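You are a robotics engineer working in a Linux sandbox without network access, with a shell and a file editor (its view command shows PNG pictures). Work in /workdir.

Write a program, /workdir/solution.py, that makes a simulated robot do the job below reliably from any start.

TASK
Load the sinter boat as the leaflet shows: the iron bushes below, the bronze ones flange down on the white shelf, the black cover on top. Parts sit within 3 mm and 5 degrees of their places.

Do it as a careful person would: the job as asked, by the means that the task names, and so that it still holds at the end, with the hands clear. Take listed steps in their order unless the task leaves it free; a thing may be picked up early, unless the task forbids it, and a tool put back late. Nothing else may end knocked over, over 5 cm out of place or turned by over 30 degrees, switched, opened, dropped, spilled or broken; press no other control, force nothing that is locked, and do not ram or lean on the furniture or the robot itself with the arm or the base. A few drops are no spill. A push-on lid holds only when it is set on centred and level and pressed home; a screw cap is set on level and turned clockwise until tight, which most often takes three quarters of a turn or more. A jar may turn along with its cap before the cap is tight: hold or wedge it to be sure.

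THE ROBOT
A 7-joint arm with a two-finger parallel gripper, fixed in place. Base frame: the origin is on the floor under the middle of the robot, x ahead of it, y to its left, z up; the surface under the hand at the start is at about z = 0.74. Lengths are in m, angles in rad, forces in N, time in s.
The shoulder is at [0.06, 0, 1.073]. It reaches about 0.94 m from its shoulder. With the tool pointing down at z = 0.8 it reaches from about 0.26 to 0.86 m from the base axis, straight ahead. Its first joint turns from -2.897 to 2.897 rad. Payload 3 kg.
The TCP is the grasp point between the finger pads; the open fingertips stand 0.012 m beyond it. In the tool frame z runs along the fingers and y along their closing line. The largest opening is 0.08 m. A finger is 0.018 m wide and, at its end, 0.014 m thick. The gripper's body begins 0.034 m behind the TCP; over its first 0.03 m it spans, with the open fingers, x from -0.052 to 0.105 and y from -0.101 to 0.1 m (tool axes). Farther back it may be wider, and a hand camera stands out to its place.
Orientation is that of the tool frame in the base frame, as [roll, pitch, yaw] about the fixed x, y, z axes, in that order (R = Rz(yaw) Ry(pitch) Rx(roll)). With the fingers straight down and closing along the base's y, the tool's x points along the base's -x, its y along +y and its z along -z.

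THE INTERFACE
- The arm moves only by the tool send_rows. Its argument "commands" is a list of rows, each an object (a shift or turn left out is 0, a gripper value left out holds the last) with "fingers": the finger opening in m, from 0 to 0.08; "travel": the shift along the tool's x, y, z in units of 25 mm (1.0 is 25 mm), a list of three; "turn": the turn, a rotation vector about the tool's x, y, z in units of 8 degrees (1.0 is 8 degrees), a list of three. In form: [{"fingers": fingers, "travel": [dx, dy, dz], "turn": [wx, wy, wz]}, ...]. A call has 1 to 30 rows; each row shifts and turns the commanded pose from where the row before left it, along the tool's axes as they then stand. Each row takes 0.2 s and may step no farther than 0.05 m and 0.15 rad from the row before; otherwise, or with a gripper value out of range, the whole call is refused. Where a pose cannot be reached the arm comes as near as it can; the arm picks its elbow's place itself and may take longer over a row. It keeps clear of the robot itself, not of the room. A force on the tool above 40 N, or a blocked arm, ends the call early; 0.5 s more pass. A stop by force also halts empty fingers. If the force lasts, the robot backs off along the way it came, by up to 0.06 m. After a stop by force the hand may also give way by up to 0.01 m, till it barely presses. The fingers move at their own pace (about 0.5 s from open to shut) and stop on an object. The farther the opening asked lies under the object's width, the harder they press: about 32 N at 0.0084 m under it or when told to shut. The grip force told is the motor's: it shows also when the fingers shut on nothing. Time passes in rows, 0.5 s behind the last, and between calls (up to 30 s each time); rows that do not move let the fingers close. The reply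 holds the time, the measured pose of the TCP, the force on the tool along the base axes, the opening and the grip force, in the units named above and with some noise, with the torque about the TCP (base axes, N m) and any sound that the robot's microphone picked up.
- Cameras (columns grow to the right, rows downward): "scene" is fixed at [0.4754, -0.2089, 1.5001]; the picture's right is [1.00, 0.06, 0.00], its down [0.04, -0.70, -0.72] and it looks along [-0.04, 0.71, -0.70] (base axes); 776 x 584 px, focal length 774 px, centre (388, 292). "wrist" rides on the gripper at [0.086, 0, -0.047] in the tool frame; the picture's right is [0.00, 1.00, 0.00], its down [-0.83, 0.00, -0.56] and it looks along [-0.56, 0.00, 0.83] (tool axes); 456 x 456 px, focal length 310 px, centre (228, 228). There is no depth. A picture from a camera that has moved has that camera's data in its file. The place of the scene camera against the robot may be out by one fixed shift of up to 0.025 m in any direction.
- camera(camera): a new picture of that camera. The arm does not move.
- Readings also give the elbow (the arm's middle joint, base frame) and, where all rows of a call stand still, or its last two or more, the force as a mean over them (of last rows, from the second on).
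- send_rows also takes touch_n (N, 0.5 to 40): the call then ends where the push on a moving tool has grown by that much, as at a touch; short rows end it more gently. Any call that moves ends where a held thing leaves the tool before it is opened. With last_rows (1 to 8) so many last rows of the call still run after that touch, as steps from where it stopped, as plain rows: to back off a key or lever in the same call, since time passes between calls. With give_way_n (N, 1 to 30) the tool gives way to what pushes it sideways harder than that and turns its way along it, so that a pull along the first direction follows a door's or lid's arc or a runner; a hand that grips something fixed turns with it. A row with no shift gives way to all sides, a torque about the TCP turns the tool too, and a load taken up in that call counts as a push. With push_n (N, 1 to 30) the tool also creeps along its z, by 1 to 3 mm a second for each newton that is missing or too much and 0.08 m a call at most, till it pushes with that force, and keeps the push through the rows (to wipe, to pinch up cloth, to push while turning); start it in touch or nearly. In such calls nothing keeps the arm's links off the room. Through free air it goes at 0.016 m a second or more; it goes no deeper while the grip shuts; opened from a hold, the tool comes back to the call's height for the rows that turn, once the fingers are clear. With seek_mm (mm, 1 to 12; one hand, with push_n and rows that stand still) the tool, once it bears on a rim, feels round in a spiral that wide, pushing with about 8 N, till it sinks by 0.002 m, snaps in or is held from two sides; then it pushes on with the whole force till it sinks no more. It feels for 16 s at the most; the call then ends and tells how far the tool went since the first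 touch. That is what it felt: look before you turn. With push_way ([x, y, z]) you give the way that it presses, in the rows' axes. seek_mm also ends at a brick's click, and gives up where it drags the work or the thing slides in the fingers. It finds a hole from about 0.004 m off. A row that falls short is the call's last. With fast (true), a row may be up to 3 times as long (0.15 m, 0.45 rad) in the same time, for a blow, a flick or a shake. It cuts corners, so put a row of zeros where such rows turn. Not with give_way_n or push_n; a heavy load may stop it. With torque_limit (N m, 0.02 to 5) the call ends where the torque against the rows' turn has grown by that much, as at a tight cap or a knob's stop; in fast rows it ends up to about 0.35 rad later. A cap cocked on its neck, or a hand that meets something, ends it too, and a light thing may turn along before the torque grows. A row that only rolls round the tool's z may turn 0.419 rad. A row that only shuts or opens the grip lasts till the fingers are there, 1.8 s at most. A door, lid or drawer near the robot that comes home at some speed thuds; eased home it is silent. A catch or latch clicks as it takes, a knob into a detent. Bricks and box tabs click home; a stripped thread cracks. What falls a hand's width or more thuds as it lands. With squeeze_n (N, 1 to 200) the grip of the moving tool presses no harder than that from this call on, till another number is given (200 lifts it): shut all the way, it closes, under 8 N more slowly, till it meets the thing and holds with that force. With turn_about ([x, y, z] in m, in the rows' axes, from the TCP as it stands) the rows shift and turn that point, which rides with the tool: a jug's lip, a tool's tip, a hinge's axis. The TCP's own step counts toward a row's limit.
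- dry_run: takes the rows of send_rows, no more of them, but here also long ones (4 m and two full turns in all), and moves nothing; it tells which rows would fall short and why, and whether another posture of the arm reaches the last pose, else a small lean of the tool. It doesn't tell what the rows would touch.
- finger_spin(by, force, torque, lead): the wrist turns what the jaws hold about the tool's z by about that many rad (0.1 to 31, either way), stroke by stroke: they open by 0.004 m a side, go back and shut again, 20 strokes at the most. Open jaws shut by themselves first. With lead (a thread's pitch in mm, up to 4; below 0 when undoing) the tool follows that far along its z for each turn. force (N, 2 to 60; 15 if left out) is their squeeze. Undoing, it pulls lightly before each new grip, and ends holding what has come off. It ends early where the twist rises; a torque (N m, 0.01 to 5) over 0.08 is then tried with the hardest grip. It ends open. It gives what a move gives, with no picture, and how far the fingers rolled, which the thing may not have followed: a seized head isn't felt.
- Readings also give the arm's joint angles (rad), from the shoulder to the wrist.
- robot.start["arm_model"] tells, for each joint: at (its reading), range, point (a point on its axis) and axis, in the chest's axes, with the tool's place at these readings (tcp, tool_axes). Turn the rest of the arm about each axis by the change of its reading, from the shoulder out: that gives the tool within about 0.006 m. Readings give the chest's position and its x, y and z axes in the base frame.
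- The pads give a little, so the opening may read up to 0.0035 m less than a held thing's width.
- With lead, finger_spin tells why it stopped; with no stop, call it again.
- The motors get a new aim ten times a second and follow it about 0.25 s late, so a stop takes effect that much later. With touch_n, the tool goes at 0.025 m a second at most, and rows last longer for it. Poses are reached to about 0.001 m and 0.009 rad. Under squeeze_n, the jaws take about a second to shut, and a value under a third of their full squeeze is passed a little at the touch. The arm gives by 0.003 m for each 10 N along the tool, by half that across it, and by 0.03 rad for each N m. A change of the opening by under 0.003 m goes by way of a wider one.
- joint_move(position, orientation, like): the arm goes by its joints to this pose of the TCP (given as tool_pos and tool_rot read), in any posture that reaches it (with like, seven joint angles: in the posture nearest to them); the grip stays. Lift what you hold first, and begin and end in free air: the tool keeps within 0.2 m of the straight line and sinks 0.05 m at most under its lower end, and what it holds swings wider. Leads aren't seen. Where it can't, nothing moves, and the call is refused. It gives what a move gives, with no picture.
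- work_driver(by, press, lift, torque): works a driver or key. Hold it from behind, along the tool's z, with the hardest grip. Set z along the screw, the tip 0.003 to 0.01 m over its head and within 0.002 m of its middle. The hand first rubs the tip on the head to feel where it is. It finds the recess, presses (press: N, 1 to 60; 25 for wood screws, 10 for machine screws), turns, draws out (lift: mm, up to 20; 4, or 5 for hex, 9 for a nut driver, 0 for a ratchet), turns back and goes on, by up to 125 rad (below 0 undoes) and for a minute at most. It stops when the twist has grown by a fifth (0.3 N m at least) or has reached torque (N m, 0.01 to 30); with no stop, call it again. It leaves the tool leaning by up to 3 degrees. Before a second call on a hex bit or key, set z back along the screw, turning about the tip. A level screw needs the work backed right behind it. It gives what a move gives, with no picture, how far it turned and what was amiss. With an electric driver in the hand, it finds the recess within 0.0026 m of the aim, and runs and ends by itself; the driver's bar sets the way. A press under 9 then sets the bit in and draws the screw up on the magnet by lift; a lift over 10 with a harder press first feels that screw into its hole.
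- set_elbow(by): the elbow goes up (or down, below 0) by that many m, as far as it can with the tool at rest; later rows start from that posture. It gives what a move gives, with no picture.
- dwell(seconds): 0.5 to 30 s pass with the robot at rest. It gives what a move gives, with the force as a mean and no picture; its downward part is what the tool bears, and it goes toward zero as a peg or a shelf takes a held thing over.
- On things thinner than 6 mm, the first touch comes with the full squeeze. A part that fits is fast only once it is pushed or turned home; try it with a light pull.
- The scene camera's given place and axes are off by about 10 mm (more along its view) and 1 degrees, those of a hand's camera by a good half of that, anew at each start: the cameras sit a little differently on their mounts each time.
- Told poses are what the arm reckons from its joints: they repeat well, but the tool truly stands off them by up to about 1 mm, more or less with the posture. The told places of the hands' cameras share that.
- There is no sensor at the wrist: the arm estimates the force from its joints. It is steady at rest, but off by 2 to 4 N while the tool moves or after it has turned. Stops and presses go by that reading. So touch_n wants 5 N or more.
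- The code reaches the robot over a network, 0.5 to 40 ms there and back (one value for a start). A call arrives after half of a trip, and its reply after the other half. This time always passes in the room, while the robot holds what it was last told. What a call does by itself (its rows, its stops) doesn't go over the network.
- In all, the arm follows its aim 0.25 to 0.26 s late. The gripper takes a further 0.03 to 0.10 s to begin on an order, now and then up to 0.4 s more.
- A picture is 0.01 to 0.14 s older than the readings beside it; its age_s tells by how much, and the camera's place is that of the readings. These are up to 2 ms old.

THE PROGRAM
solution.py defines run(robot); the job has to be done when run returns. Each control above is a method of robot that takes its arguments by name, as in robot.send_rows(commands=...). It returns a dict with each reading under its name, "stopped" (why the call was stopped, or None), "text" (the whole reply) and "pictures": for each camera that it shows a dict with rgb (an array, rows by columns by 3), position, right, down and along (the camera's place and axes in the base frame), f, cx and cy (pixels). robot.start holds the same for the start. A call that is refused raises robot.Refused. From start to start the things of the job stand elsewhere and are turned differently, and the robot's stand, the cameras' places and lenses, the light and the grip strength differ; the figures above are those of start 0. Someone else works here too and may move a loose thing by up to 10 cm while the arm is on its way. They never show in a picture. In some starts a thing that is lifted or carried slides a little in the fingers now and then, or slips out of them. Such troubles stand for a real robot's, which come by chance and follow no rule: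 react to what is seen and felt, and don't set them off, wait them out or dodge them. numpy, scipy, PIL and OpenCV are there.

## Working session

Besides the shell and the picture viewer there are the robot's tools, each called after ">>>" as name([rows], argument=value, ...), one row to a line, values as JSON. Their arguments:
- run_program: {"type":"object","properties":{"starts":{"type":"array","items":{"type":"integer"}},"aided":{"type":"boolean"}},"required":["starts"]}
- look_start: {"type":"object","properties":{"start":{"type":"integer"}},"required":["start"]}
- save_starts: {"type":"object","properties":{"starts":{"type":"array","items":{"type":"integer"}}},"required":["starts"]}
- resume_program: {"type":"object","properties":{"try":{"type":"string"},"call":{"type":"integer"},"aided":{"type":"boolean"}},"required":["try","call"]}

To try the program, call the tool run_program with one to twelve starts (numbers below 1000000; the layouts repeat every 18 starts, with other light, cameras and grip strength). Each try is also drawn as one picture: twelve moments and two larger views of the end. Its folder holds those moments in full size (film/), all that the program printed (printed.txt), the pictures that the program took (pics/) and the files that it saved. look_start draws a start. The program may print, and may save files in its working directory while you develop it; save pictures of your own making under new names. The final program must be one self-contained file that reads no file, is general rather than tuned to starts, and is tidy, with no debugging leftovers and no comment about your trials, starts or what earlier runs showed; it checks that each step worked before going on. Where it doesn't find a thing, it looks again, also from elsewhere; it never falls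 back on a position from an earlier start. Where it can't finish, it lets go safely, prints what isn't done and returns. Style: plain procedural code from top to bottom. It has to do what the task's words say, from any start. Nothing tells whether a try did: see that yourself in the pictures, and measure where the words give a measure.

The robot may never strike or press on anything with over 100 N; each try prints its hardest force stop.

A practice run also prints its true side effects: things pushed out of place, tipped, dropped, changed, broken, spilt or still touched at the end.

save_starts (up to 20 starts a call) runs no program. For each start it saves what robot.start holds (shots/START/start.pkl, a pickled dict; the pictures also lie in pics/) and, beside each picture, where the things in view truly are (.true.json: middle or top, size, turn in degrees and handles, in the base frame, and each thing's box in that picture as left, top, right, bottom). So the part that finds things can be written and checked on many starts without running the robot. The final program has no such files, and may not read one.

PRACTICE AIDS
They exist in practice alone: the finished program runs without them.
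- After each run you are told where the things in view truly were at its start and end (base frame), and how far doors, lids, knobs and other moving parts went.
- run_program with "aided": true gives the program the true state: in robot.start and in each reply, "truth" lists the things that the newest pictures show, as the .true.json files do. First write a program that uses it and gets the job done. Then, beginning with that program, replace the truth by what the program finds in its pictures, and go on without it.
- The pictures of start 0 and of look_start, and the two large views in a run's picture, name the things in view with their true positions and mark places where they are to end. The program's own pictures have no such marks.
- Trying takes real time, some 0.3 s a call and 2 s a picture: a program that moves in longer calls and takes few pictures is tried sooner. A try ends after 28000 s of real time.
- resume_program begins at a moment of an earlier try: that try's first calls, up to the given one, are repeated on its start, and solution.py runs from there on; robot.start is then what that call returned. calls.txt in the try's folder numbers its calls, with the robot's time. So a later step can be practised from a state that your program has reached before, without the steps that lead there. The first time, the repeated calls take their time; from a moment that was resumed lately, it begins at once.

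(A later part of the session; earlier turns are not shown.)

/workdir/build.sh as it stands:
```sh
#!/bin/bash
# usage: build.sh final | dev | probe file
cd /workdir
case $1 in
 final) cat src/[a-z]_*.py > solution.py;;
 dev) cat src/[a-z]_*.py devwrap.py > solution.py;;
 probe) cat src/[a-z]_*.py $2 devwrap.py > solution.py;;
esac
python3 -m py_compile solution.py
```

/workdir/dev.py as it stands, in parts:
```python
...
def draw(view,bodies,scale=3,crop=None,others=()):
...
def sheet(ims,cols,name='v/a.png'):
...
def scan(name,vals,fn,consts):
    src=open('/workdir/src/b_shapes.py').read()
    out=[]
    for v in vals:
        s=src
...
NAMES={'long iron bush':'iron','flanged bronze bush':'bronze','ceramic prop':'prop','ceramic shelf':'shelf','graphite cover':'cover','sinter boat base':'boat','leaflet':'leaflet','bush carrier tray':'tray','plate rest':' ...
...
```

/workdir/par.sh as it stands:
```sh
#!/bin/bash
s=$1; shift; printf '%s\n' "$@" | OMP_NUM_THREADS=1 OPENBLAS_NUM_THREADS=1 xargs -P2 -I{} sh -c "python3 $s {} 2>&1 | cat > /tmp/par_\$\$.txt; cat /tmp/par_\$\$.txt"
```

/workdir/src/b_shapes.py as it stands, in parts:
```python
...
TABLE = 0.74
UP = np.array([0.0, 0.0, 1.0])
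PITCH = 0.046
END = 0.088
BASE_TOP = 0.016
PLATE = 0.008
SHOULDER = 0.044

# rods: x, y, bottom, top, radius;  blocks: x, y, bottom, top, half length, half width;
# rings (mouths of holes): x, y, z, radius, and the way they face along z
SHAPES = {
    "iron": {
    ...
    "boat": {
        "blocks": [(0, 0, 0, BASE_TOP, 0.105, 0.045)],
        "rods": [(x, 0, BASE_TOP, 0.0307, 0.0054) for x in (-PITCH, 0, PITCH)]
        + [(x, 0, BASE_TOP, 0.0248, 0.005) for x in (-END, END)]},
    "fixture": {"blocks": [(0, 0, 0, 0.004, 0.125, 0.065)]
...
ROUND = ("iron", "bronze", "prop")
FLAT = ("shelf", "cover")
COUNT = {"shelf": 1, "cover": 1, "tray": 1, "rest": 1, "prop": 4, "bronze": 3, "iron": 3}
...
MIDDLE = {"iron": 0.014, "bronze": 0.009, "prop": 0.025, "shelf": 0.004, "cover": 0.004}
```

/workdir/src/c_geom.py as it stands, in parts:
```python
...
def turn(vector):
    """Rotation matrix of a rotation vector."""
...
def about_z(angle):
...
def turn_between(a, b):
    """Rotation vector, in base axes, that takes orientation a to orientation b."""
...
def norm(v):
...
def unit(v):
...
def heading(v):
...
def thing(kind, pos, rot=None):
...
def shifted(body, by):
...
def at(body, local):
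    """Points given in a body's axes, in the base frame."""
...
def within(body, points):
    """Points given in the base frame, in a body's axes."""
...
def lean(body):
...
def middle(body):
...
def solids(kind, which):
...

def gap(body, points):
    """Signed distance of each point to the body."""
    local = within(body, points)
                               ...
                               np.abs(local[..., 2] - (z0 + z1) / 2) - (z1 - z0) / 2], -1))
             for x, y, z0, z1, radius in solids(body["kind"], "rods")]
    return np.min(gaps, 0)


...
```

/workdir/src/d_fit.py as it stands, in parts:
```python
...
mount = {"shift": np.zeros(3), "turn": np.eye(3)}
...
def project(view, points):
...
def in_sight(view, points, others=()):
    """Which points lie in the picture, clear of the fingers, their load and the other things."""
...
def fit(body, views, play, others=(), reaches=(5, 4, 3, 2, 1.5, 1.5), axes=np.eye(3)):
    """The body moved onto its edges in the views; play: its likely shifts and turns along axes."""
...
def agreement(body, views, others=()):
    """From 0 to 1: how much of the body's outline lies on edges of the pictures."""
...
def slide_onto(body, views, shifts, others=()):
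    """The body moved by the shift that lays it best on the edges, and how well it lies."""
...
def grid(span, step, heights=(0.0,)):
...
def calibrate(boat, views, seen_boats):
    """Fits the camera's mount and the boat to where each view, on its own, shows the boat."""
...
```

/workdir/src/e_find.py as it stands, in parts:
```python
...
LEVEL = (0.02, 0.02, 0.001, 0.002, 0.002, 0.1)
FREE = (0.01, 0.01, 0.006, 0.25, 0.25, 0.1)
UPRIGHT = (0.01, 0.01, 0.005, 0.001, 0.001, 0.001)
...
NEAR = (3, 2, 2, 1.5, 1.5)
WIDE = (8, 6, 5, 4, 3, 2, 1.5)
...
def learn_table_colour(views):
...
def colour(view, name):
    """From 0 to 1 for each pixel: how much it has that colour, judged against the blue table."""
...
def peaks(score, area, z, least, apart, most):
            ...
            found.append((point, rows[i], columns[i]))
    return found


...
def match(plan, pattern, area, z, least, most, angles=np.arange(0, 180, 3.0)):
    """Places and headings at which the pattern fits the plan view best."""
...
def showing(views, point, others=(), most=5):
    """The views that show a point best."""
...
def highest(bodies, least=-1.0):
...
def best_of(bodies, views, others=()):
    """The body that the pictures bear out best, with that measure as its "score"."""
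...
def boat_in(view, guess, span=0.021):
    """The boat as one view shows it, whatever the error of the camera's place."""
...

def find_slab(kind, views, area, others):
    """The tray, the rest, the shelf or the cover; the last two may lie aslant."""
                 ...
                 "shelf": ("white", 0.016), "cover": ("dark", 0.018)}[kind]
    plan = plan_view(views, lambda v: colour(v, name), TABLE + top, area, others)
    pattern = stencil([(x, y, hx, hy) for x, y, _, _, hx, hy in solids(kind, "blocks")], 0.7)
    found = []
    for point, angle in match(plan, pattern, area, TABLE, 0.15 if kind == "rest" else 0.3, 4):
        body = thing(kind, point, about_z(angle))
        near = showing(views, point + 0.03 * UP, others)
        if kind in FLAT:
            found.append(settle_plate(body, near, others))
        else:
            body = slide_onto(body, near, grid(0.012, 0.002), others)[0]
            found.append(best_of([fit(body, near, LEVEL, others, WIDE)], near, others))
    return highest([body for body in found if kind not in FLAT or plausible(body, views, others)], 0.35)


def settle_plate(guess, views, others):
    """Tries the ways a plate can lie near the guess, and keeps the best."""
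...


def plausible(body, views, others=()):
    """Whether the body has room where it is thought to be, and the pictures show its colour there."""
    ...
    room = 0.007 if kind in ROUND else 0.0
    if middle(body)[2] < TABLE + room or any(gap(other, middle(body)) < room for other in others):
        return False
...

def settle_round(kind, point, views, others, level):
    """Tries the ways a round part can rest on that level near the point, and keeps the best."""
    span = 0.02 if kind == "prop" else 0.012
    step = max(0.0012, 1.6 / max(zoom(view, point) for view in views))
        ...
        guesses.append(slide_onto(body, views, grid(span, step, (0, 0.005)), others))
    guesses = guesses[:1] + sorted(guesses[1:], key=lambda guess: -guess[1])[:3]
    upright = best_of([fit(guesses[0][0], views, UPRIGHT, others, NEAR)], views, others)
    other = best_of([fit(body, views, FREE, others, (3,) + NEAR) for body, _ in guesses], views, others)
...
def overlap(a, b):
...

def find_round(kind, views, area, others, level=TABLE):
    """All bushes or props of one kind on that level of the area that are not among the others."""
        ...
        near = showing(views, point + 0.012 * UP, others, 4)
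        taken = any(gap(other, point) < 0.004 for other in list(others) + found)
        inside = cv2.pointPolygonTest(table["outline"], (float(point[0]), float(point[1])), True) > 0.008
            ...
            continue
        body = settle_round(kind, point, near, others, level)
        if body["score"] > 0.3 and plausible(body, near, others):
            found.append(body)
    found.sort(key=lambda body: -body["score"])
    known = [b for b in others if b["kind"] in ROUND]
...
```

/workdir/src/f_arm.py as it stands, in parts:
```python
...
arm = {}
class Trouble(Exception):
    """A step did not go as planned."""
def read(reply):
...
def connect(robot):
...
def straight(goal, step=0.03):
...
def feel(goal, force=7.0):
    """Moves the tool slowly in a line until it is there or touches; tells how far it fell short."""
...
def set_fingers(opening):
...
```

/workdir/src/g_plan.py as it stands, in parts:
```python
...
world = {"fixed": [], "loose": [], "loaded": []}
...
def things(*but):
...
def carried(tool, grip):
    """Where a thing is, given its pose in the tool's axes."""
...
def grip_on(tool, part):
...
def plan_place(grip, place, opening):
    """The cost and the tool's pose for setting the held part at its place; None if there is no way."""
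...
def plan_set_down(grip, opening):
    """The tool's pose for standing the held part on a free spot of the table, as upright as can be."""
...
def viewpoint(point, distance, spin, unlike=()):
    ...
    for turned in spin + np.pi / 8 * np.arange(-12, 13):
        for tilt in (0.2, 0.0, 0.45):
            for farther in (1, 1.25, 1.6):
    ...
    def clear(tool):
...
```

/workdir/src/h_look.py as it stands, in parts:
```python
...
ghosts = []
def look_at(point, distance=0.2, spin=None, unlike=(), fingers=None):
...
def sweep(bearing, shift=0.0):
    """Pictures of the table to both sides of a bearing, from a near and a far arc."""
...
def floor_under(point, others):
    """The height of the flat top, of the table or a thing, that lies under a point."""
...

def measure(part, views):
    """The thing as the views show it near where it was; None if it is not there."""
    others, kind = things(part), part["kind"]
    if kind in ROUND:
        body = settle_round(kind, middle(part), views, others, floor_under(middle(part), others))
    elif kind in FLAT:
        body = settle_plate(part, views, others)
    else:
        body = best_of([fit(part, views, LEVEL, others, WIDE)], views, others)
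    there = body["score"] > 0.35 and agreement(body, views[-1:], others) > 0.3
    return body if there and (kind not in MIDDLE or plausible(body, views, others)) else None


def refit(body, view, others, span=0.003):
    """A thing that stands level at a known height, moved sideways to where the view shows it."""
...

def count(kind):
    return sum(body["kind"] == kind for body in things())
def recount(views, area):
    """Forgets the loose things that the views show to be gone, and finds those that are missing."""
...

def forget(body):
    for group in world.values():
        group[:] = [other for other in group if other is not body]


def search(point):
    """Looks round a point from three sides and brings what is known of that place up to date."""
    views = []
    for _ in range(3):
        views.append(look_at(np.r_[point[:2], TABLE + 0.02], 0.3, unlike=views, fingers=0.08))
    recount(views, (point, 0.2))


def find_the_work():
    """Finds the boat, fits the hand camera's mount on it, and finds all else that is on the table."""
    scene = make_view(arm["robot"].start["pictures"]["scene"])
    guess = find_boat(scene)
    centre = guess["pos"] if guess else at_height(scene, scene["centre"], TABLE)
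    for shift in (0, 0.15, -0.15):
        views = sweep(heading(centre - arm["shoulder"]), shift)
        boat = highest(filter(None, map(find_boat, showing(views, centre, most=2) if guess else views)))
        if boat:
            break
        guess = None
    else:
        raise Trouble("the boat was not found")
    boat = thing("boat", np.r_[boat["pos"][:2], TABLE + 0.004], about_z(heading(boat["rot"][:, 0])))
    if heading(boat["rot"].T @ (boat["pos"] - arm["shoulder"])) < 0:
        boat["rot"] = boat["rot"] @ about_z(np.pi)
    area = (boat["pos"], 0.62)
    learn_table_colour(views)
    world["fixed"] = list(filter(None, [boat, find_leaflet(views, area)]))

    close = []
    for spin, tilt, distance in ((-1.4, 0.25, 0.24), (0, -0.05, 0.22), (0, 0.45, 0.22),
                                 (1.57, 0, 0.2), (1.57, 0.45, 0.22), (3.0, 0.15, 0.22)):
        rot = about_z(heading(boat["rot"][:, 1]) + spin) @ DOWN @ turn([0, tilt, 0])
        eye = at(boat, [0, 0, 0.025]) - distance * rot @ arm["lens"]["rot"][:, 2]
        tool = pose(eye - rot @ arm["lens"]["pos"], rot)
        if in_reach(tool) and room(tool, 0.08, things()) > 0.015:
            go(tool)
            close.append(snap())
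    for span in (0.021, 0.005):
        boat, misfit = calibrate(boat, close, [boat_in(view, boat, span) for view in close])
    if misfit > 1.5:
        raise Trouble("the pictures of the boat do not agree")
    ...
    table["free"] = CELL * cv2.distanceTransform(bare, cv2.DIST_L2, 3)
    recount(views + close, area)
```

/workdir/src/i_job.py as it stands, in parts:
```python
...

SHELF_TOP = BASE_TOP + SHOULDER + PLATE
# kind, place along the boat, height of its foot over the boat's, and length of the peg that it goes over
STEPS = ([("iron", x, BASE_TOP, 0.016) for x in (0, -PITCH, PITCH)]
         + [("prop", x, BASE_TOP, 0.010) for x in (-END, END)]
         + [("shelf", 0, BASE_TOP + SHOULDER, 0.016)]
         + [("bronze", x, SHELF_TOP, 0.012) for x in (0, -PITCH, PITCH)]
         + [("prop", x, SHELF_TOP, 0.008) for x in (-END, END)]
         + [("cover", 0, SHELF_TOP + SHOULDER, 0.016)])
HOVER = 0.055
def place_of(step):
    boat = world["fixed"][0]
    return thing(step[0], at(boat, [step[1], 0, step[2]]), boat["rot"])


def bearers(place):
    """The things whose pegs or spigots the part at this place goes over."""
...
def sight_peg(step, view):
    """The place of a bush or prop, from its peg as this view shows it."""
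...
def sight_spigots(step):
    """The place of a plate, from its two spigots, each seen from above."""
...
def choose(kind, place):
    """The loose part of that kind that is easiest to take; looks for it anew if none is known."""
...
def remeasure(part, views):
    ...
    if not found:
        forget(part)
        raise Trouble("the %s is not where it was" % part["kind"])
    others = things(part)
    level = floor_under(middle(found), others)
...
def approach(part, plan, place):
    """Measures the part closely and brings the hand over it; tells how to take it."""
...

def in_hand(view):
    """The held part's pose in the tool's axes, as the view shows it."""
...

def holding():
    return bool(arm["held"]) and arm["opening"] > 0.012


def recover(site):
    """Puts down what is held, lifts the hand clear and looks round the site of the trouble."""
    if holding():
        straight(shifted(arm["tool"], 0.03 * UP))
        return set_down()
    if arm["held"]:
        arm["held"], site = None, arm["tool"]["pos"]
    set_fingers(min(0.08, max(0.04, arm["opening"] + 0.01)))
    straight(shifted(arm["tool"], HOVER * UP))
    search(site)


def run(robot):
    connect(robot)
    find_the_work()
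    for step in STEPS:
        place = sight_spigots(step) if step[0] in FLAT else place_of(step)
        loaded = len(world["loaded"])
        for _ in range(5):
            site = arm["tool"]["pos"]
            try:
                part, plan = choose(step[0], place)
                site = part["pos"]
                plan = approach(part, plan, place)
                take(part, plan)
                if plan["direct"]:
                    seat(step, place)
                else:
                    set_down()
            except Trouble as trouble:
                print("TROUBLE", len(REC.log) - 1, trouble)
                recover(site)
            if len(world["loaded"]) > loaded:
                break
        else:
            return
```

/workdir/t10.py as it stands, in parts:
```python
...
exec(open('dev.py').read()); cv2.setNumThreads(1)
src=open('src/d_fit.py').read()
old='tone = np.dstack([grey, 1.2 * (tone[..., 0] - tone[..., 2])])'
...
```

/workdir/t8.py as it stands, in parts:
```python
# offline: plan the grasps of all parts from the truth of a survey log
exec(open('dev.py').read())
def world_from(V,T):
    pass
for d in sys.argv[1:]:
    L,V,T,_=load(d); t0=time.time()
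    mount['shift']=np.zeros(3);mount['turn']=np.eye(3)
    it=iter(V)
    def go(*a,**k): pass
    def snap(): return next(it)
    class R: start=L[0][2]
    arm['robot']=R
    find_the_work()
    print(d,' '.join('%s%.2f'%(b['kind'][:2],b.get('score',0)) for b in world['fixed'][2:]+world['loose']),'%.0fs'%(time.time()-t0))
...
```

>>> resume_program(try="runs/010_start12", call=223, aided=true)

```text
start 12: the program crashed; ended at 394 s after 2 calls; force stops 1, the hardest at 40 N; side effects: sb prop3 is still touched; picture: runs/013_start12/film.png
truly, at the start (base frame, m): long iron bush middle [0.787, 0.091, 0.754], turned -10.0 degrees; flanged bronze bush middle [0.752, -0.095, 0.751], turned -93.0 degrees; long iron bush middle [0.837, 0.002, 0.754], turned 40.0 degrees; flanged bronze bush middle [0.725, 0.356, 0.757], turned 160.0 degrees; long iron bush middle [0.835, 0.213, 0.754], turned -134.0 degrees; flanged bronze bush middle [0.46, 0.259, 0.751], turned -144.0 degrees; ceramic prop middle [0.534, -0.082, 0.77], turned -107.0 degrees; ceramic prop middle [0.833, -0.221, 0.77], turned -17.0 degrees; ceramic prop middle [0.503, -0.288, 0.77], turned 108.0 degrees; ceramic prop middle [0.583, -0.363, 0.77], turned -172.0 degrees; ceramic shelf middle [0.674, -0.295, 0.764], turned -90.0 degrees; graphite cover middle [0.764, -0.296, 0.758], turned -90.0 degrees; plate rest middle [0.719, -0.295, 0.747], turned -90.0 degrees; sinter boat base middle [0.65, -0.035, 0.76], turned -90.0 degrees
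truly, at the end (base frame, m): long iron bush middle [0.65, -0.034, 0.774], turned 43.0 degrees; flanged bronze bush middle [0.648, 0.01, 0.823], turned -161.0 degrees; long iron bush middle [0.65, -0.081, 0.774], turned 130.0 degrees; flanged bronze bush middle [0.648, -0.082, 0.823], turned 132.0 degrees; long iron bush middle [0.649, 0.011, 0.774], turned 136.0 degrees; flanged bronze bush middle [0.649, -0.036, 0.823], turned -177.0 degrees; ceramic prop middle [0.65, 0.053, 0.79], turned -98.0 degrees; ceramic prop middle [0.649, -0.123, 0.79], turned 126.0 degrees; ceramic prop middle [0.478, 0.435, 0.945], turned -101.0 degrees; ceramic shelf middle [0.649, -0.035, 0.814], turned -90.0 degrees; graphite cover middle [0.764, -0.296, 0.758], turned -90.0 degrees; bush carrier tray middle [0.685, 0.245, 0.743], turned 0.0 degrees; catch pan middle [0.605, 0.695, 0.753], turned -90.0 degrees
clock 394 real 6 cpu 1 calls 3
Traceback (most recent call last):
  File "solution.py", line 1543, in run
    with contextlib.redirect_stdout(buf): _run2(robot)
                                          ~~~~~^^^^^^^
  File "solution.py", line 1529, in run
    try: _run(REC)
         ~~~~^^^^^
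  File "solution.py", line 1470, in run
    probe(robot)
    ~~~~~^^^^^^^
  File "solution.py", line 1477, in probe
    go(shifted(plan[1],(peg+0.022)*UP)); view=snap()
    ~~^^^^^^^^^^^^^^^^^^^^^^^^^^^^^^^^^
  File "solution.py", line 1108, in go
    move(up + across + between(ends[1], goal, 0.03), fingers, len(up))
    ~~~~^^^^^^^^^^^^^^^^^^^^^^^^^^^^^^^^^^^^^^^^^^^^^^^^^^^^^^^^^^^^^^
  File "solution.py", line 837, in move
    raise Trouble("a move stopped: %s" % why)
<run_path>.Trouble: a move stopped: fell short
```

```bash
cd /workdir && cut -c1-230 runs/013_start12/out.txt
```

```text
clock 394 real 6 cpu 1 calls 3
```

```bash
cd /workdir && python3 - <<'E'
s=open('src/c_geom.py').read()
s=s.replace('''def gap(body, points):
    """Signed distance of each point to the body."""''','''def gap(body, points, pegs=True):
    """Signed distance of each point to the body, with or without its pegs."""''')
s=s.replace('''             for x, y, z0, z1, radius in solids(body["kind"], "rods")]
    return np.min(gaps, 0)''','''             for x, y, z0, z1, radius in solids(body["kind"], "rods") if pegs or radius > 0.006]
    return np.min(gaps, 0)''')
open('src/c_geom.py','w').write(s)

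s=open('src/e_find.py').read()
s=s.replace('any(gap(other, middle(body)) < room for','any(gap(other, middle(body), False) < room for')
s=s.replace('any(gap(other, point) < 0.004 for','any(gap(other, point, False) < 0.004 for')
s=s.replace('''def find_slab(kind, views, area, others):''','''def find_slab(kind, views, area, others, level):''')
s=s.replace('colour(v, name), TABLE + top, area, others)','colour(v, name), level + top, area, others)')
s=s.replace('match(plan, pattern, area, TABLE, 0.15 if','match(plan, pattern, area, level, 0.15 if')
s=s.replace('found.append(settle_plate(body, near, others))','found.append(settle_plate(body, near, others, level))')
s=s.replace('''    return highest([body for body in found if kind not in FLAT or plausible(body, views, others)], 0.35)''','''    return [body for body in found if body["score"] > 0.35 and (kind not in FLAT or plausible(body, views, others))]''')
s=s.replace('''        body = thing(kind, point, about_z(angle))
        near = showing(views, point + 0.03 * UP, others)
        if kind in FLAT:''','''        body = thing(kind, point, about_z(angle))
        near = showing(views, point + 0.03 * UP, others)
        if not near:
            continue
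        if kind in FLAT:''')
a=s.index('def settle_plate'); b=s.index('def plausible')
s=s[:a]+'''def settle_plate(guess, views, others, level):
    """Tries the guess and the ways a plate can lie near it on that level, and keeps the best."""
    flat = thing(guess["kind"], np.r_[guess["pos"][:2], level], about_z(heading(guess["rot"][:, 0])))
    ways = [(0, 0, 0), (0, 0, 0.014), (0.35, 0, 0.01), (-0.35, 0, 0.01), (0, 0.09, 0.01), (0, -0.09, 0.01),
            (0, 0.3, 0.032), (0, -0.3, 0.032)]
    guesses = [guess] + [dict(shifted(flat, height * UP), rot=flat["rot"] @ turn([roll, pitch, 0]))
                         for roll, pitch, height in ways]
    guesses = [slide_onto(body, views, grid(0.012, 0.002), others)[0] for body in guesses]
    return best_of([fit(body, views, FREE, others, WIDE) for body in guesses], views, others)


'''+s[b:]
s=s.replace('''def settle_round(kind, point, views, others, level):
    """Tries the ways a round part can rest on that level near the point, and keeps the best."""
''','''def settle_round(guess, views, others, level):
    """Tries the guess and the ways a round part can rest near it on that level, and keeps the best."""
    kind, point = guess["kind"], middle(guess)
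''')
s=s.replace('''    guesses = guesses[:1] + sorted(guesses[1:], key=lambda guess: -guess[1])[:3]
''','''    guesses = guesses[:1] + sorted(guesses[1:], key=lambda slid: -slid[1])[:3] + [(guess, 0)]
''')
s=s.replace('''def find_round(kind, views, area, others, level=TABLE):''','''def find_round(kind, views, area, others, level):''')
s=s.replace('body = settle_round(kind, point, near, others, level)','body = settle_round(thing(kind, np.r_[point[:2], level]), near, others, level)')
a=s.index('    found.sort(key=lambda body: -body["score"])')
s=s[:a]+'    return found\n'
open('src/e_find.py','w').write(s)

s=open('src/g_plan.py').read()
s=s.replace('for tilt in (0.2, 0.0, 0.45):','for tilt in (0.2, 0.0, 0.45, -0.25):')
open('src/g_plan.py','w').write(s)

s=open('src/h_look.py').read()
a=s.index('def measure'); b=s.index('def refit')
s=s[:a]+'''def measure(part, views):
    """The thing as the views show it near where it was; None if it is not there."""
    others, kind = things(part), part["kind"]
    if kind in MIDDLE:
        settle = settle_round if kind in ROUND else settle_plate
        body = settle(part, views, others, floor_under(middle(part), others))
    else:
        body = best_of([fit(part, views, LEVEL, others, WIDE)], views, others)
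    there = body["score"] > 0.35 and agreement(body, views[-1:], others) > 0.3
    return body if there and (kind not in MIDDLE or plausible(body, views, others)) else None


'''+s[b:]
a=s.index('def count(kind)'); b=s.index('def find_the_work')
s=s[:a]+'''def forget(body):
    for group in world.values():
        group[:] = [other for other in group if other is not body]


def missing(kind):
    return COUNT[kind] - sum(body["kind"] == kind for body in things())


def uncovered():
    """The loaded parts over which no plate lies."""
    plates = [body["pos"][2] for body in world["loaded"] if body["kind"] in FLAT]
    return [body for body in world["loaded"] if body["kind"] in ROUND and body["pos"][2] > max(plates, default=0)]


def drop_the_gone(views, area):
    """Forgets the things in the area that the views show to be no longer there."""
    for body in world["loose"] + uncovered():
        near = showing(views, body["pos"] + 0.065 * UP, things(body), 3)
        if len(near) > 1 and np.abs(body["pos"] - area[0])[:2].max() < area[1]:
            found = measure(body, near[::-1])
            loose = any(body is other for other in world["loose"])
            if found and loose:
                body.update(found)
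            elif not found or norm(found["pos"] - body["pos"]) > 0.005:
                forget(body)


def find_the_missing(views, area, least):
    """Looks for the missing things on the table, the boat and the shelf; doubts what has misled before."""
    boat = world["fixed"][0]
    levels = [(TABLE, area)]
    if norm((boat["pos"] - area[0])[:2]) < area[1] + 0.1:
        levels += [(boat["pos"][2] + z, (boat["pos"], 0.18)) for z in (BASE_TOP, SHELF_TOP, SHELF_TOP + SHOULDER)
                   if z < BASE_TOP + 0.01 or any(b["pos"][2] + 0.06 > boat["pos"][2] + z for b in world["loaded"])]
    for kind in COUNT:
        find, found = find_round if kind in ROUND else find_slab, []
        for level, where in levels if kind in MIDDLE else levels[:1]:
            if missing(kind) > sum(body["score"] > 0.6 for body in found):
                found += find(kind, views, where, things(), level)
        for body in found:
            body["score"] -= 0.15 * sum(norm(body["pos"] - ghost) < 0.02 for ghost in ghosts)
        for body in sorted(found, key=lambda body: -body["score"]):
            twin = kind in ROUND and any(overlap(body, other) for other in things() if other["kind"] in ROUND)
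            if missing(kind) and body["score"] > least and not twin:
                world["loose"].append(body)


def search(point):
    """Looks round a point from three sides and brings what is known of that place up to date."""
    out = (point - arm["shoulder"]) * [1, 1, 0]
    point = np.r_[(point - unit(out) * max(0, norm(out) - 0.82))[:2], TABLE + 0.02]
    views = []
    for _ in range(3):
        views.append(look_at(point, 0.3, unlike=views, fingers=0.08))
    drop_the_gone(views, (point, 0.18))
    find_the_missing(views, (point, 0.26), 0.35)


def search_everywhere(shift):
    boat = world["fixed"][0]
    views = sweep(heading(boat["pos"] - arm["shoulder"]), shift)
    drop_the_gone(views, (boat["pos"], 0.62))
    find_the_missing(views, (boat["pos"], 0.62), -1)


'''+s[b:]
s=s.replace('    recount(views + close, area)\n','    find_the_missing(views + close, area, 0)\n')
open('src/h_look.py','w').write(s)

s=open('src/b_shapes.py').read()
s=s.replace('SHOULDER = 0.044\n','SHOULDER = 0.044\nSHELF_TOP = BASE_TOP + SHOULDER + PLATE\n')
open('src/b_shapes.py','w').write(s)

s=open('src/i_job.py').read()
s=s.replace('SHELF_TOP = BASE_TOP + SHOULDER + PLATE\n','')
s=s.replace('''    boat = world["fixed"][0]
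    for shift in (0.12, -0.12):
        if not any(body["kind"] == kind for body in world["loose"]):
            recount(sweep(heading(boat["pos"] - arm["shoulder"]), shift), (boat["pos"], 0.62))
''','''    for shift in (0.15, -0.15):
        if not any(body["kind"] == kind for body in world["loose"]):
            search_everywhere(shift)
''')
s=s.replace('''        forget(part)
        raise Trouble("the %s is not where it was" % part["kind"])''','''        forget(part)
        ghosts.append(part["pos"])
        raise Trouble("the %s is not where it was" % part["kind"])''')
a=s.index('def in_hand')
s=s[:a]+'''def holding():
    return bool(arm["held"]) and arm["opening"] > 0.012


def in_hand(view):
    """The held part's pose in the tool's axes, as the view shows it."""
    tool = view["tool"]
    play = (0.002, 0.0002, 0.004, 0.01, 0.1, 0.01)
    body = fit(carried(tool, arm["held"]), [dict(view, margin=0.0005)], play, (), WIDE, tool["rot"])
    return grip_on(tool, body)


def has_slid(view):
    """Whether the part sits otherwise in the fingers than just after they shut."""
    first, now = arm["first_seen"], in_hand(view)
    shift, ray = middle(now) - middle(first), unit(middle(first) - arm["lens"]["pos"])
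    across = norm(shift - ray * (shift @ ray))
    swing = norm(now["rot"][:, 2] - first["rot"][:, 2])
    print("   slip", np.array([1000 * across, 1000 * shift @ ray, swing * 57.3]))
    return across > 0.0012 or swing > (0.1 if now["kind"] in ROUND else 0.015)


def take(part, plan):
    """Lowers the open hand over the part and shuts it."""
    if feel(plan["tool"]) > 0.003:
        raise Trouble("the hand touched something on its way down")
    grip = grip_on(arm["tool"], carried(plan["tool"], plan["grip"]))
    set_fingers(0.0)
    if not -0.005 < arm["opening"] - plan["width"] < 0.003:
        ghosts.append(part["pos"])
        raise Trouble("the fingers did not shut on the %s" % part["kind"])
    forget(part)
    grip["pos"][1] = plan["grip"]["pos"][1]
    arm["held"] = dict(plan["grip"], pos=grip["pos"])
    arm["first_seen"] = in_hand(snap())


def let_go():
    """Opens the fingers a little and lifts the hand clear."""
    arm["held"] = None
    set_fingers(min(0.08, arm["opening"] + 0.01))
    straight(shifted(arm["tool"], HOVER * UP))


def set_down():
    """Stands the held part on a free spot of the table, from where it can be taken anew."""
    tool = plan_set_down(arm["held"], round(arm["opening"] + 0.01, 3))
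    go(shifted(tool, 0.025 * UP))
    feel(shifted(tool, -0.005 * UP), 6)
    if not holding():
        raise Trouble("the part has slipped out")
    part = carried(arm["tool"], arm["held"])
    if lean(part) < 0.5:
        part = thing(part["kind"], np.r_[part["pos"][:2], TABLE], about_z(heading(part["rot"][:, 0])))
    world["loose"].append(dict(part, score=1.0))
    let_go()


def lower_over_peg(tool, peg):
    """Lowers the held part to its seat; where it meets the peg's top, lifts it and tries round about."""
    straight(shifted(tool, (peg + 0.008) * UP))
    for k in range(7):
        trial = shifted(tool, about_z(k * 2 * np.pi / 3 + k // 4 * np.pi / 3) @ [0.0024 if k else 0, 0, 0])
        straight(shifted(trial, (peg + 0.004) * UP))
        short = feel(shifted(trial, -0.004 * UP)) - 0.004
        if 0.002 < short < peg - 0.003:
            short = feel(shifted(trial, -0.002 * UP), 14) - 0.002
        print("   seat", 1000 * (arm["tool"]["pos"] - tool["pos"]))
        if not holding():
            raise Trouble("the part has slipped out")
        if short < 0.003:
            return
        straight(shifted(trial, (peg + 0.004) * UP))
    raise Trouble("the %s does not go over its peg" % arm["held"]["kind"])


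def sits_at(body, place):
    return body["kind"] == place["kind"] and norm(body["pos"] - place["pos"]) < 0.005 and lean(body) < 0.08


def seat(step, place):
    """Carries the held part to its place, sets it over its peg, lets go and sees that it sits there."""
    kind, _, _, peg = step
    plan = plan_place(arm["held"], place, round(arm["opening"] + 0.01, 3))
    if not plan:
        return set_down()
    go(shifted(plan[1], (peg + 0.022) * UP))
    view = snap()
    if has_slid(view):
        print("TROUBLE slid", len(REC.log) - 1)
        arm["held"] = in_hand(view)
        return set_down()
    if kind in ROUND:
        place = sight_peg(step, dict(view, held=carried(view["tool"], arm["held"])))
    print("   peg", 1000 * within(place_of(step), place["pos"]))
    lower_over_peg(shifted(plan[1], place["pos"] - carried(plan[1], arm["held"])["pos"]), peg)
    let_go()
    view = snap()
    seen = refit(place, view, things())
    if kind in FLAT:
        free = fit(seen, [view], FREE, things(), WIDE)
        print("   free", 1000 * (free["pos"] - seen["pos"]), lean(free) * 57.3)
    print("   seen", 1000 * within(place, seen["pos"]), seen["score"])
    if seen["score"] < 0.4 or norm(seen["pos"] - place["pos"]) > 0.003:
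        raise Trouble("the %s does not sit at its place" % kind)
    world["loaded"].append(seen)


def load(step):
    """One attempt at a step."""
    place = place_of(step)
    arm["site"] = place["pos"]
    for part in world["loose"]:
        if sits_at(part, place):
            forget(part)
            return world["loaded"].append(part)
    if step[0] in FLAT:
        place = sight_spigots(step)
    part, plan = choose(step[0], place)
    arm["site"] = part["pos"]
    plan = approach(part, plan, place)
    take(part, plan)
    arm["site"] = place["pos"]
    if plan["direct"]:
        seat(step, place)
    else:
        set_down()


def recover():
    """Puts down what is still held, lifts the hand clear and looks round the site of the trouble."""
    if holding():
        straight(shifted(arm["tool"], 0.025 * UP))
        set_down()
    else:
        if arm["held"]:
            arm["site"] = arm["tool"]["pos"]
        let_go()
    search(arm["site"])


def steps_left():
    return [step for step in STEPS if not any(sits_at(body, place_of(step)) for body in world["loaded"])]


def run(robot):
    connect(robot)
    find_the_work()
    troubled, fewest, attempts = False, len(STEPS), 0
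    while steps_left() and attempts < 10:
        attempts += 1
        try:
            if troubled:
                recover()
                troubled = False
            load(steps_left()[0])
        except Trouble as trouble:
            print("TROUBLE", len(REC.log) - 1, trouble)
            troubled = True
        if len(steps_left()) < fewest:
            fewest, attempts = len(steps_left()), 0
    print("Not done:" if steps_left() else "Done", [step[0] for step in steps_left()])
'''
open('src/i_job.py','w').write(s)
E
./build.sh dev; ./par.sh t8.py runs/007_start{0,7,8,15}
```

```text
runs/007_start7 le0.83 sh0.58 co0.74 tr0.70 re0.63 pr0.73 pr0.73 pr0.66 pr0.62 br0.64 br0.49 br0.48 ir0.59 ir0.57 ir0.47 46s
runs/007_start0 le0.73 sh0.75 co0.73 tr0.70 re0.65 pr0.82 pr0.82 pr0.56 pr0.52 br0.58 br0.57 br0.50 ir0.70 ir0.54 ir0.53 53s
runs/007_start15 le0.80 sh0.74 co0.86 tr0.90 re0.85 pr0.72 pr0.72 pr0.68 pr0.66 br0.81 br0.76 br0.57 ir0.67 ir0.65 ir0.64 31s
runs/007_start8 le0.78 sh0.60 co0.75 tr0.69 re0.59 pr0.69 pr0.69 pr0.64 pr0.60 br0.51 br0.41 ir0.61 ir0.52 ir0.51 45s
```

```bash
cd /workdir && cat > t11.py <<'E'
exec(open('dev.py').read()); cv2.setNumThreads(1)
src=open('src/d_fit.py').read()
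H={'iron':.014,'bronze':.011,'prop':.03}
for d in sys.argv[1:]:
    L,V,T,_=load(d); V=V[:19]; learn_table_colour(V[:13]); out=d[-8:]+' n%d'%len(V)
    t=[t for t in T if t['name']=='sinter boat base'][0]
    b0=thing('boat',np.array(t['centre'])-[0,0,.016],about_z(np.radians(t['yaw'])))
    for zp,extra in ((0.003,0),(0.00002,0),(0.003,1),(0.00002,1)):
        exec(src.replace('0.00002',str(zp))); W=V[13:]
        boat,rms=calibrate(b0,W,[boat_in(v,b0) for v in W])
        if extra: W=W+[v for v in V[:13] if in_sight(v,at(b0,[(-.09,0,.02),(.09,0,.02)])).all()]
        boat,rms=calibrate(dict(boat,pos=np.r_[boat['pos'][:2],.744]),W,[boat_in(v,boat,0.005) for v in W])
        S=[];E=[]
        for t in T:
            k=NAMES.get(t['name'])
            if k in H and not t['tilt']:
                b=thing(k,np.array(t['centre'])-[0,0,H[k]]); near=showing(V,middle(b)+.012*UP,(),4)
                r=best_of([fit(b,near,UPRIGHT,(),NEAR)],near); S.append(r['score']); E.append(1000*(r['pos']-b['pos']))
        E=np.array(E); out+=' | %d rms%.2f s%.2f/%.2f e%.1f z%.1f'%(len(W),rms,np.mean(S),min(S),norm(E[:,:2]).mean(),E[:,2].mean())
    print(out)
E
./par.sh t11.py runs/007_start* runs/010_start*
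```

```text
7_start0 n19 | 6 rms0.24 s0.60/0.48 e1.0 z0.5 | 6 rms0.25 s0.62/0.51 e0.9 z0.8 | 8 rms0.22 s0.72/0.64 e0.5 z0.4 | 8 rms0.23 s0.72/0.64 e0.5 z0.8
_start11 n19 | 6 rms0.11 s0.66/0.49 e0.9 z0.4 | 6 rms0.14 s0.67/0.49 e0.9 z0.8 | 9 rms0.20 s0.69/0.50 e0.9 z0.2 | 9 rms0.22 s0.69/0.50 e0.9 z0.7
_start13 n19 | 6 rms0.24 s0.58/0.39 e1.3 z0.2 | 6 rms0.29 s0.56/0.38 e1.4 z0.6 | 9 rms0.27 s0.67/0.41 e1.2 z0.1 | 9 rms0.32 s0.67/0.42 e1.4 z0.8
_start15 n19 | 6 rms0.15 s0.69/0.58 e1.4 z0.3 | 6 rms0.18 s0.69/0.58 e1.4 z0.8 | 8 rms0.17 s0.69/0.58 e1.1 z0.4 | 8 rms0.18 s0.69/0.57 e1.1 z0.8
7_start2 n19 | 6 rms0.22 s0.34/0.20 e1.4 z0.0 | 6 rms0.34 s0.31/0.15 e1.4 z0.3 | 7 rms0.23 s0.35/0.22 e1.5 z0.1 | 7 rms0.36 s0.34/0.17 e1.4 z0.5
7_start3 n19 | 6 rms0.15 s0.70/0.60 e0.7 z0.1 | 6 rms0.22 s0.71/0.61 e0.6 z0.9 | 9 rms0.19 s0.73/0.62 e0.5 z-0.1 | 9 rms0.23 s0.73/0.62 e0.5 z0.6
7_start6 n19 | 6 rms0.16 s0.71/0.57 e1.3 z-0.4 | 6 rms0.29 s0.69/0.56 e1.3 z0.6 | 9 rms0.15 s0.75/0.61 e0.9 z-0.5 | 9 rms0.26 s0.74/0.57 e0.9 z0.7
7_start5 n19 | 6 rms0.18 s0.73/0.61 e0.7 z-0.4 | 6 rms0.29 s0.73/0.61 e0.6 z0.7 | 9 rms0.19 s0.73/0.61 e0.6 z-0.4 | 9 rms0.27 s0.73/0.61 e0.6 z0.6
7_start7 n19 | 6 rms0.42 s0.62/0.46 e1.5 z-0.8 | 6 rms0.55 s0.59/0.47 e1.8 z0.4 | 8 rms0.39 s0.63/0.47 e1.2 z-0.9 | 8 rms0.52 s0.62/0.48 e1.4 z0.9
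7_start8 n19 | 6 rms0.25 s0.64/0.51 e0.8 z-0.4 | 6 rms0.39 s0.61/0.49 e1.2 z0.8 | 10 rms0.28 s0.65/0.51 e0.6 z-0.5 | 10 rms0.38 s0.64/0.51 e0.6 z0.9
0_start1 n19 | 6 rms0.33 s0.18/0.02 e0.6 z0.1 | 6 rms0.33 s0.18/0.02 e0.6 z0.2 | 9 rms0.28 s0.18/0.02 e0.6 z0.2 | 9 rms0.28 s0.18/0.02 e0.6 z0.2
_start12 n19 | 6 rms0.15 s0.18/0.02 e0.3 z0.1 | 6 rms0.17 s0.18/0.02 e0.3 z0.1 | 9 rms0.17 s0.19/0.02 e0.3 z0.0 | 9 rms0.17 s0.19/0.02 e0.3 z0.1
_start14 n19 | 6 rms0.17 s0.19/0.03 e0.4 z-0.0 | 6 rms0.27 s0.18/0.03 e0.4 z0.1 | 9 rms0.20 s0.19/0.03 e0.4 z-0.1 | 9 rms0.27 s0.19/0.03 e0.4 z0.0
0_start7 n19 | 6 rms0.31 s0.17/0.03 e0.4 z-0.1 | 6 rms0.38 s0.17/0.03 e0.4 z0.2 | 8 rms0.30 s0.17/0.03 e0.3 z-0.0 | 8 rms0.36 s0.17/0.03 e0.4 z0.2
```

```bash
cd /workdir && cat > t12.py <<'E'
exec(open('dev.py').read())
H={'iron':.014,'bronze':.011,'prop':.03}
L,V,T,_=load('runs/007_start2'); learn_table_colour(V[:13])
t=[t for t in T if t['name']=='sinter boat base'][0]
b0=thing('boat',np.array(t['centre'])-[0,0,.016],about_z(np.radians(t['yaw'])))
W=V[13:]; boat,rms=calibrate(b0,W,[boat_in(v,b0) for v in W]); print(mount,boat['pos'],[round(v['faint'],1) for v in V],V[0]['f'])
B=[thing(NAMES[t['name']],np.array(t['centre'])-[0,0,H[NAMES[t['name']]]]) for t in T if NAMES.get(t['name']) in H]+[b0]
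sheet([draw(V[i],B,1.7) for i in (1,8)],2)
E
python3 t12.py
```

```text
{'shift': array([0.0006, 0.0024, 0.0086]), 'turn': array([[ 0.9997,  0.0213,  0.015 ],
       [-0.0213,  0.9998, -0.0005],
       [-0.015 ,  0.0001,  0.9999]])} [0.5559 0.4351 0.744 ] [np.float32(2.8), np.float32(2.9), np.float32(2.9), np.float32(2.7), np.float32(2.8), np.float32(2.8), np.float32(2.9), np.float32(3.2), np.float32(3.2), np.float32(3.4), np.float32(3.4), np.float32(3.2), np.float32(3.1), np.float32(3.1), np.float32(3.3), np.float32(2.9), np.float32(3.1), np.float32(2.8), np.float32(3.0)] 309.9
```

View /workdir/v/a.png

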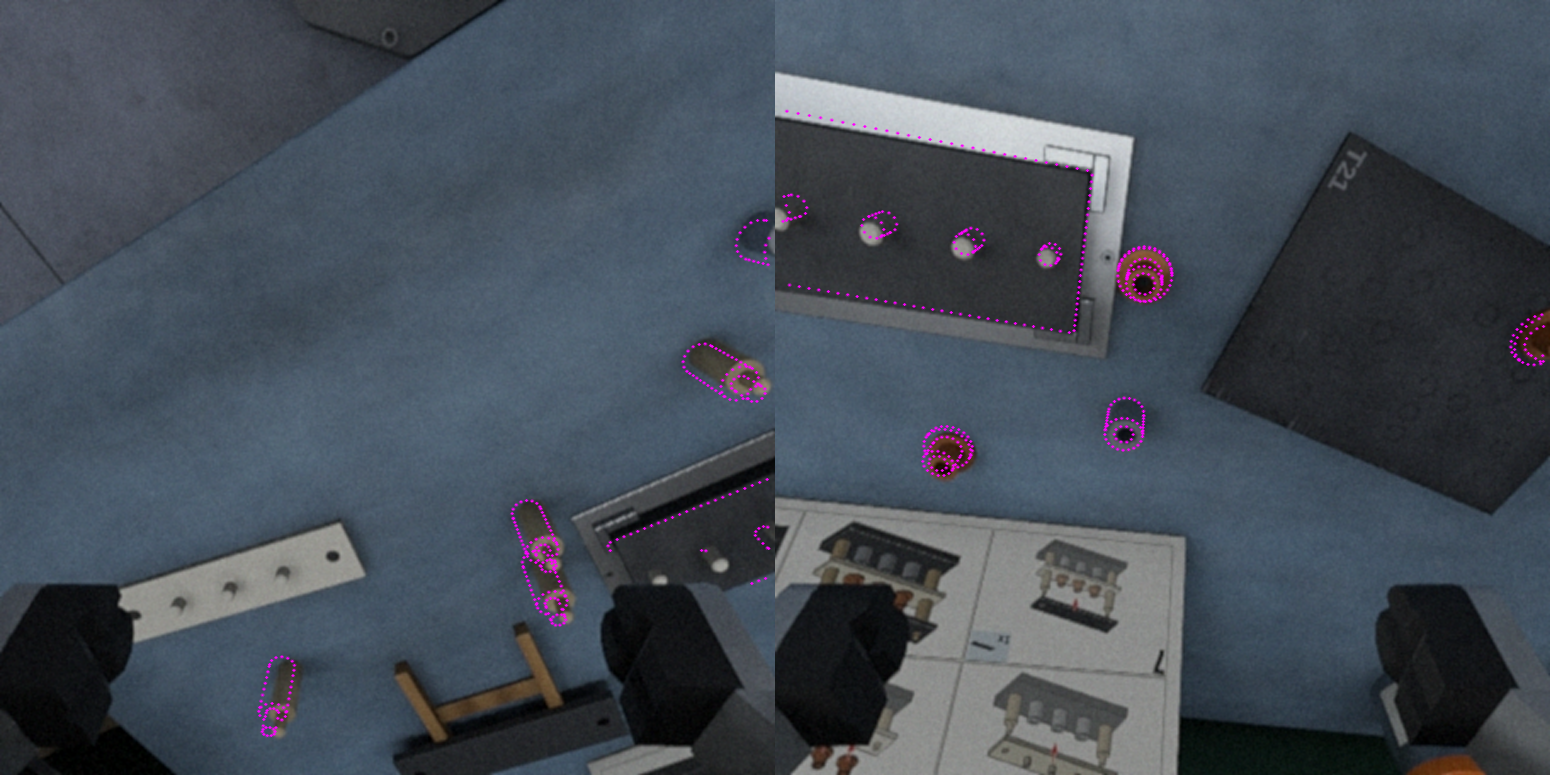

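```bash
cd /workdir && cat > t13.py <<'E'
exec(open('dev.py').read()); cv2.setNumThreads(1)
H={'iron':.014,'bronze':.011,'prop':.03}
for d in sys.argv[1:]:
    L,V,T,_=load(d); learn_table_colour(V[:13])
    t=[t for t in T if t['name']=='sinter boat base'][0]
    b0=thing('boat',np.array(t['centre'])-[0,0,.016],about_z(np.radians(t['yaw'])))
    W=V[13:19]; boat,rms=calibrate(b0,W,[boat_in(v,b0) for v in W])
    B=[thing(NAMES[t['name']],np.array(t['centre'])-[0,0,H[NAMES[t['name']]]]) for t in T if NAMES.get(t['name']) in H and not t['tilt']]
    obs=[]
    for v in V[:19]:
        for j,b in enumerate(B):
            c=middle(b)
            if not in_sight(v,np.array([c,c+.015*UP]),[x for x in B if x is not b]).all(): continue
            s,sc=slide_onto(b,[v],grid(0.02,0.001)); s=best_of([fit(s,[v],(.01,.01,.0001,.001,.001,.001),(),NEAR)],[v])
            if s['score']>0.42: obs.append((v,j,project(v,middle(s))))
    def res(x,use):
        mount['shift'],mount['turn']=x[:3],turn(x[3:6]); r=[]
        for v,j,p in obs:
            q=(project(v,middle(B[j])+x[10+3*j:13+3*j])-v['centre'])/v['f']; r2=q@q
            r.append(v['centre']+use[3]*x[8:10]*100+v['f']*q*(1+use[0]*x[6]+use[1]*x[7]*r2)-p)
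        return np.r_[np.ravel(r),x[10:]/0.003,x[:10]*0.1]
    out=d[-8:]+' n%d'%len(obs)
    for use in((0,0,0,0),(1,0,0,0),(0,1,0,0),(1,1,0,0)):
        s=least_squares(res,np.zeros(10+3*len(B)),args=(use,),loss='soft_l1',x_scale=0.01); r=s.fun[:2*len(obs)]
        out+=' | med%.2f f%+.3f k%+.3f z%.1f'%(np.median(norm(r.reshape(-1,2))),s.x[6],s.x[7],1000*s.x[2])
    print(out)
E
./par.sh t13.py runs/007_start*
```

```text
7_start0 n61 | med0.20 f-0.000 k+0.000 z2.4 | med0.19 f+0.001 k+0.000 z2.0 | med0.20 f-0.000 k+0.000 z2.4 | med0.20 f+0.002 k-0.001 z2.1
_start11 n62 | med0.16 f-0.000 k+0.000 z-2.1 | med0.16 f+0.000 k-0.000 z-2.2 | med0.16 f-0.000 k+0.001 z-2.2 | med0.17 f+0.000 k+0.001 z-2.3
_start15 n48 | med0.21 f+0.000 k+0.000 z-1.5 | med0.21 f+0.005 k+0.000 z-3.0 | med0.21 f+0.000 k+0.001 z-1.6 | med0.22 f+0.005 k+0.001 z-3.1
_start13 n58 | med0.17 f+0.000 k-0.000 z0.3 | med0.17 f+0.002 k+0.000 z-0.2 | med0.19 f-0.000 k+0.001 z0.2 | med0.17 f+0.002 k+0.001 z-0.2
7_start2 n61 | med0.26 f-0.000 k+0.000 z10.3 | med0.27 f+0.002 k+0.000 z9.8 | med0.25 f+0.000 k-0.001 z10.4 | med0.25 f+0.002 k-0.001 z10.0
7_start3 n44 | med0.14 f-0.000 k-0.000 z-5.1 | med0.13 f-0.001 k-0.000 z-4.9 | med0.14 f+0.000 k+0.002 z-5.3 | med0.14 f-0.000 k+0.002 z-5.2
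7_start5 n63 | med0.18 f+0.000 k+0.000 z10.3 | med0.18 f-0.001 k+0.000 z10.5 | med0.18 f+0.000 k+0.000 z10.2 | med0.18 f-0.001 k+0.001 z10.5
7_start6 n76 | med0.19 f-0.000 k-0.000 z8.5 | med0.19 f+0.002 k-0.000 z8.0 | med0.19 f+0.000 k-0.001 z8.6 | med0.18 f+0.002 k-0.001 z8.1
7_start7 n44 | med0.25 f-0.000 k-0.000 z11.8 | med0.25 f+0.001 k+0.000 z11.6 | med0.26 f-0.000 k+0.006 z11.3 | med0.26 f-0.000 k+0.006 z11.3
7_start8 n39 | med0.22 f-0.000 k-0.000 z4.2 | med0.20 f+0.003 k+0.000 z3.4 | med0.22 f+0.000 k+0.000 z4.2 | med0.22 f+0.003 k+0.001 z3.2
```

```bash
cd /workdir && cat > t14.py <<'E'
exec(open('t13.py').read().split("    out=d[-8:]")[0]+'''    s=least_squares(res,np.zeros(10+3*len(B)),args=((0,0,0,0),),loss='soft_l1',x_scale=0.01); ref=s.x[:6].copy()
    out=d[-8:]+' ref'+str((1000*ref).round(0))
    marks=at(b0,[(x,y,.02) for x in(-.09,0,.09) for y in(-.03,0,.03)])
    for extra in(0,1):
        mount['shift']=np.zeros(3);mount['turn']=np.eye(3); boat=dict(b0,rot=about_z(0.01)@b0['rot'])
        for i,span in enumerate((0.021,0.012,0.005)):
            W=V[13:19]+([v for v in V[:13] if in_sight(v,marks).sum()>=5] if extra and i else [])
            boat,rms=calibrate(dict(boat,pos=np.r_[boat['pos'][:2],.7435]),W,[boat_in(v,boat,span) for v in W])
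        out+=' | n%d rms%.2f'%(len(W),rms)+str((1000*(np.r_[mount['shift'],turn_between(np.eye(3),mount['turn'])]-ref)).round(1))
    print(out)
''')
E
./par.sh t14.py runs/007_start*
```

```text
_start11 ref[-1. -5. -2. -2.  7.  0.] | n6 rms0.11[ 0.7 -0.  -0.8 -0.3 -2.7  3.8] | n13 rms0.27[ 0.1  0.2 -0.3  0.7 -0.2 -0.3]
7_start0 ref[  2.  -8.   2.   2. -16.   7.] | n6 rms0.24[ 0.5 -0.5 -0.4 -1.6 -2.1  7.4] | n11 rms0.34[-0.1 -0.2 -0.3 -0.4  0.6  1.1]
_start13 ref[ 3.  1.  0. -2.  5. 11.] | n6 rms0.25[ 0.3  0.8 -1.1  2.7 -0.6 -6.7] | n13 rms0.41[ 0.4  0.3 -0.7  0.4 -0.7 -0.7]
_start15 ref[-0. -0. -1. -6.  1. 14.] | n6 rms0.15[-0.5 -0.4 -0.6 -2.   2.  -0.1] | n11 rms0.27[-0.   0.3 -0.7  1.1 -0.1 -0.1]
7_start2 ref[ 3.  1. 10. -4.  4. -3.] | n6 rms0.28[ -2.4   0.8  -1.2   2.4  10.8 -18.1] | n11 rms0.45[-0.2  0.4 -0.9  0.2  0.2 -0.2]
7_start3 ref[  0.  -2.  -5.   6. -10.   7.] | n6 rms0.17[ 0.5 -0.4 -0.7 -1.8 -1.9  2.6] | n13 rms0.21[ 0.2  0.1 -0.4  0.1 -0.5  0. ]
7_start5 ref[ -2.  -3.  10.   8. -11.   6.] | n6 rms0.23[ 0.3 -0.2 -0.8 -1.2 -1.1 -0.2] | n12 rms0.26[ 0.   0.  -0.5 -0.4  0.2  0. ]
7_start6 ref[ 0. -2.  9. -6. -5.  0.] | n6 rms0.21[-0.8  0.8 -0.5  2.3  3.6 -4. ] | n11 rms0.22[ 0.1  0.2 -0.3 -0.3 -0.6  0.6]
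7_start7 ref[-2. -5. 12.  2.  6.  1.] | n6 rms0.49[-1.6  1.6 -0.9  6.   6.1 -0.6] | n12 rms0.48[-0.4  0.5 -0.5  0.7  1.1  0.8]
7_start8 ref[ 3.  3.  4.  2. -3. -7.] | n6 rms0.32[-0.7  1.  -1.2  2.9  3.5 -2.7] | n13 rms0.39[-0.   0.2 -0.9 -0.6  0.2 -0.3]
```

```bash
cd /workdir && python3 - <<'E'
s=open('src/b_shapes.py').read()
s=s.replace('''        "blocks": [(0, 0, 0, BASE_TOP, 0.105, 0.045)],
        "rods": [(x, 0, BASE_TOP, 0.0307, 0.0054) for x in (-PITCH, 0, PITCH)]
        + [(x, 0, BASE_TOP, 0.0248, 0.005) for x in (-END, END)]},''','''        "blocks": [(0, 0, 0, 0.0154, 0.105, 0.045)],
        "rods": [(x, 0, 0.0154, 0.0301, 0.0054) for x in (-PITCH, 0, PITCH)]
        + [(x, 0, 0.0154, 0.0242, 0.005) for x in (-END, END)]},''')
s=s.replace('''# rings (mouths of holes): x, y, z, radius, and the way they face along z
''','''# rings (mouths of holes): x, y, z, radius, and the way they face along z.
# Rods and blocks end where their chamfers begin, for that is where their edges show.
''')
open('src/b_shapes.py','w').write(s)
s=open('src/h_look.py').read()
s=s.replace('''    for span in (0.021, 0.005):
        boat, misfit = calibrate(boat, close, [boat_in(view, boat, span) for view in close])
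''','''    marks = at(boat, [(x, y, BASE_TOP) for x in (-END, 0, END) for y in (-0.03, 0, 0.03)])
    wide = [view for view in views if in_sight(view, marks).sum() >= 5]
    for span, used in ((0.021, close), (0.012, close + wide), (0.005, close + wide)):
        seen = [boat_in(view, boat, span) for view in used]
        used = [(view, body) for view, body in zip(used, seen) if body["score"] > 0.4]
        if len(used) < 3:
            raise Trouble("the boat was not seen well enough")
        boat, misfit = calibrate(boat, *zip(*used))
''')
open('src/h_look.py','w').write(s)
E
./build.sh dev; ./par.sh t8.py runs/007_start{2,7,8,13}
```

```text
runs/007_start7 le0.87 sh0.69 co0.81 tr0.79 re0.65 pr0.75 pr0.74 pr0.71 pr0.66 br0.66 br0.52 br0.50 ir0.62 ir0.61 ir0.52 51s
runs/007_start2 le0.75 sh0.67 co0.76 tr0.79 re0.64 pr0.74 pr0.72 pr0.70 pr0.70 br0.69 br0.64 br0.58 ir0.65 ir0.61 ir0.54 53s
runs/007_start13 le0.88 sh0.67 co0.81 tr0.85 re0.68 pr0.76 pr0.75 pr0.74 pr0.67 br0.69 br0.67 ir0.71 ir0.67 ir0.66 33s
runs/007_start8 le0.88 sh0.64 co0.78 tr0.80 re0.58 pr0.75 pr0.70 pr0.70 pr0.70 br0.54 br0.43 ir0.62 ir0.62 ir0.51 45s
```

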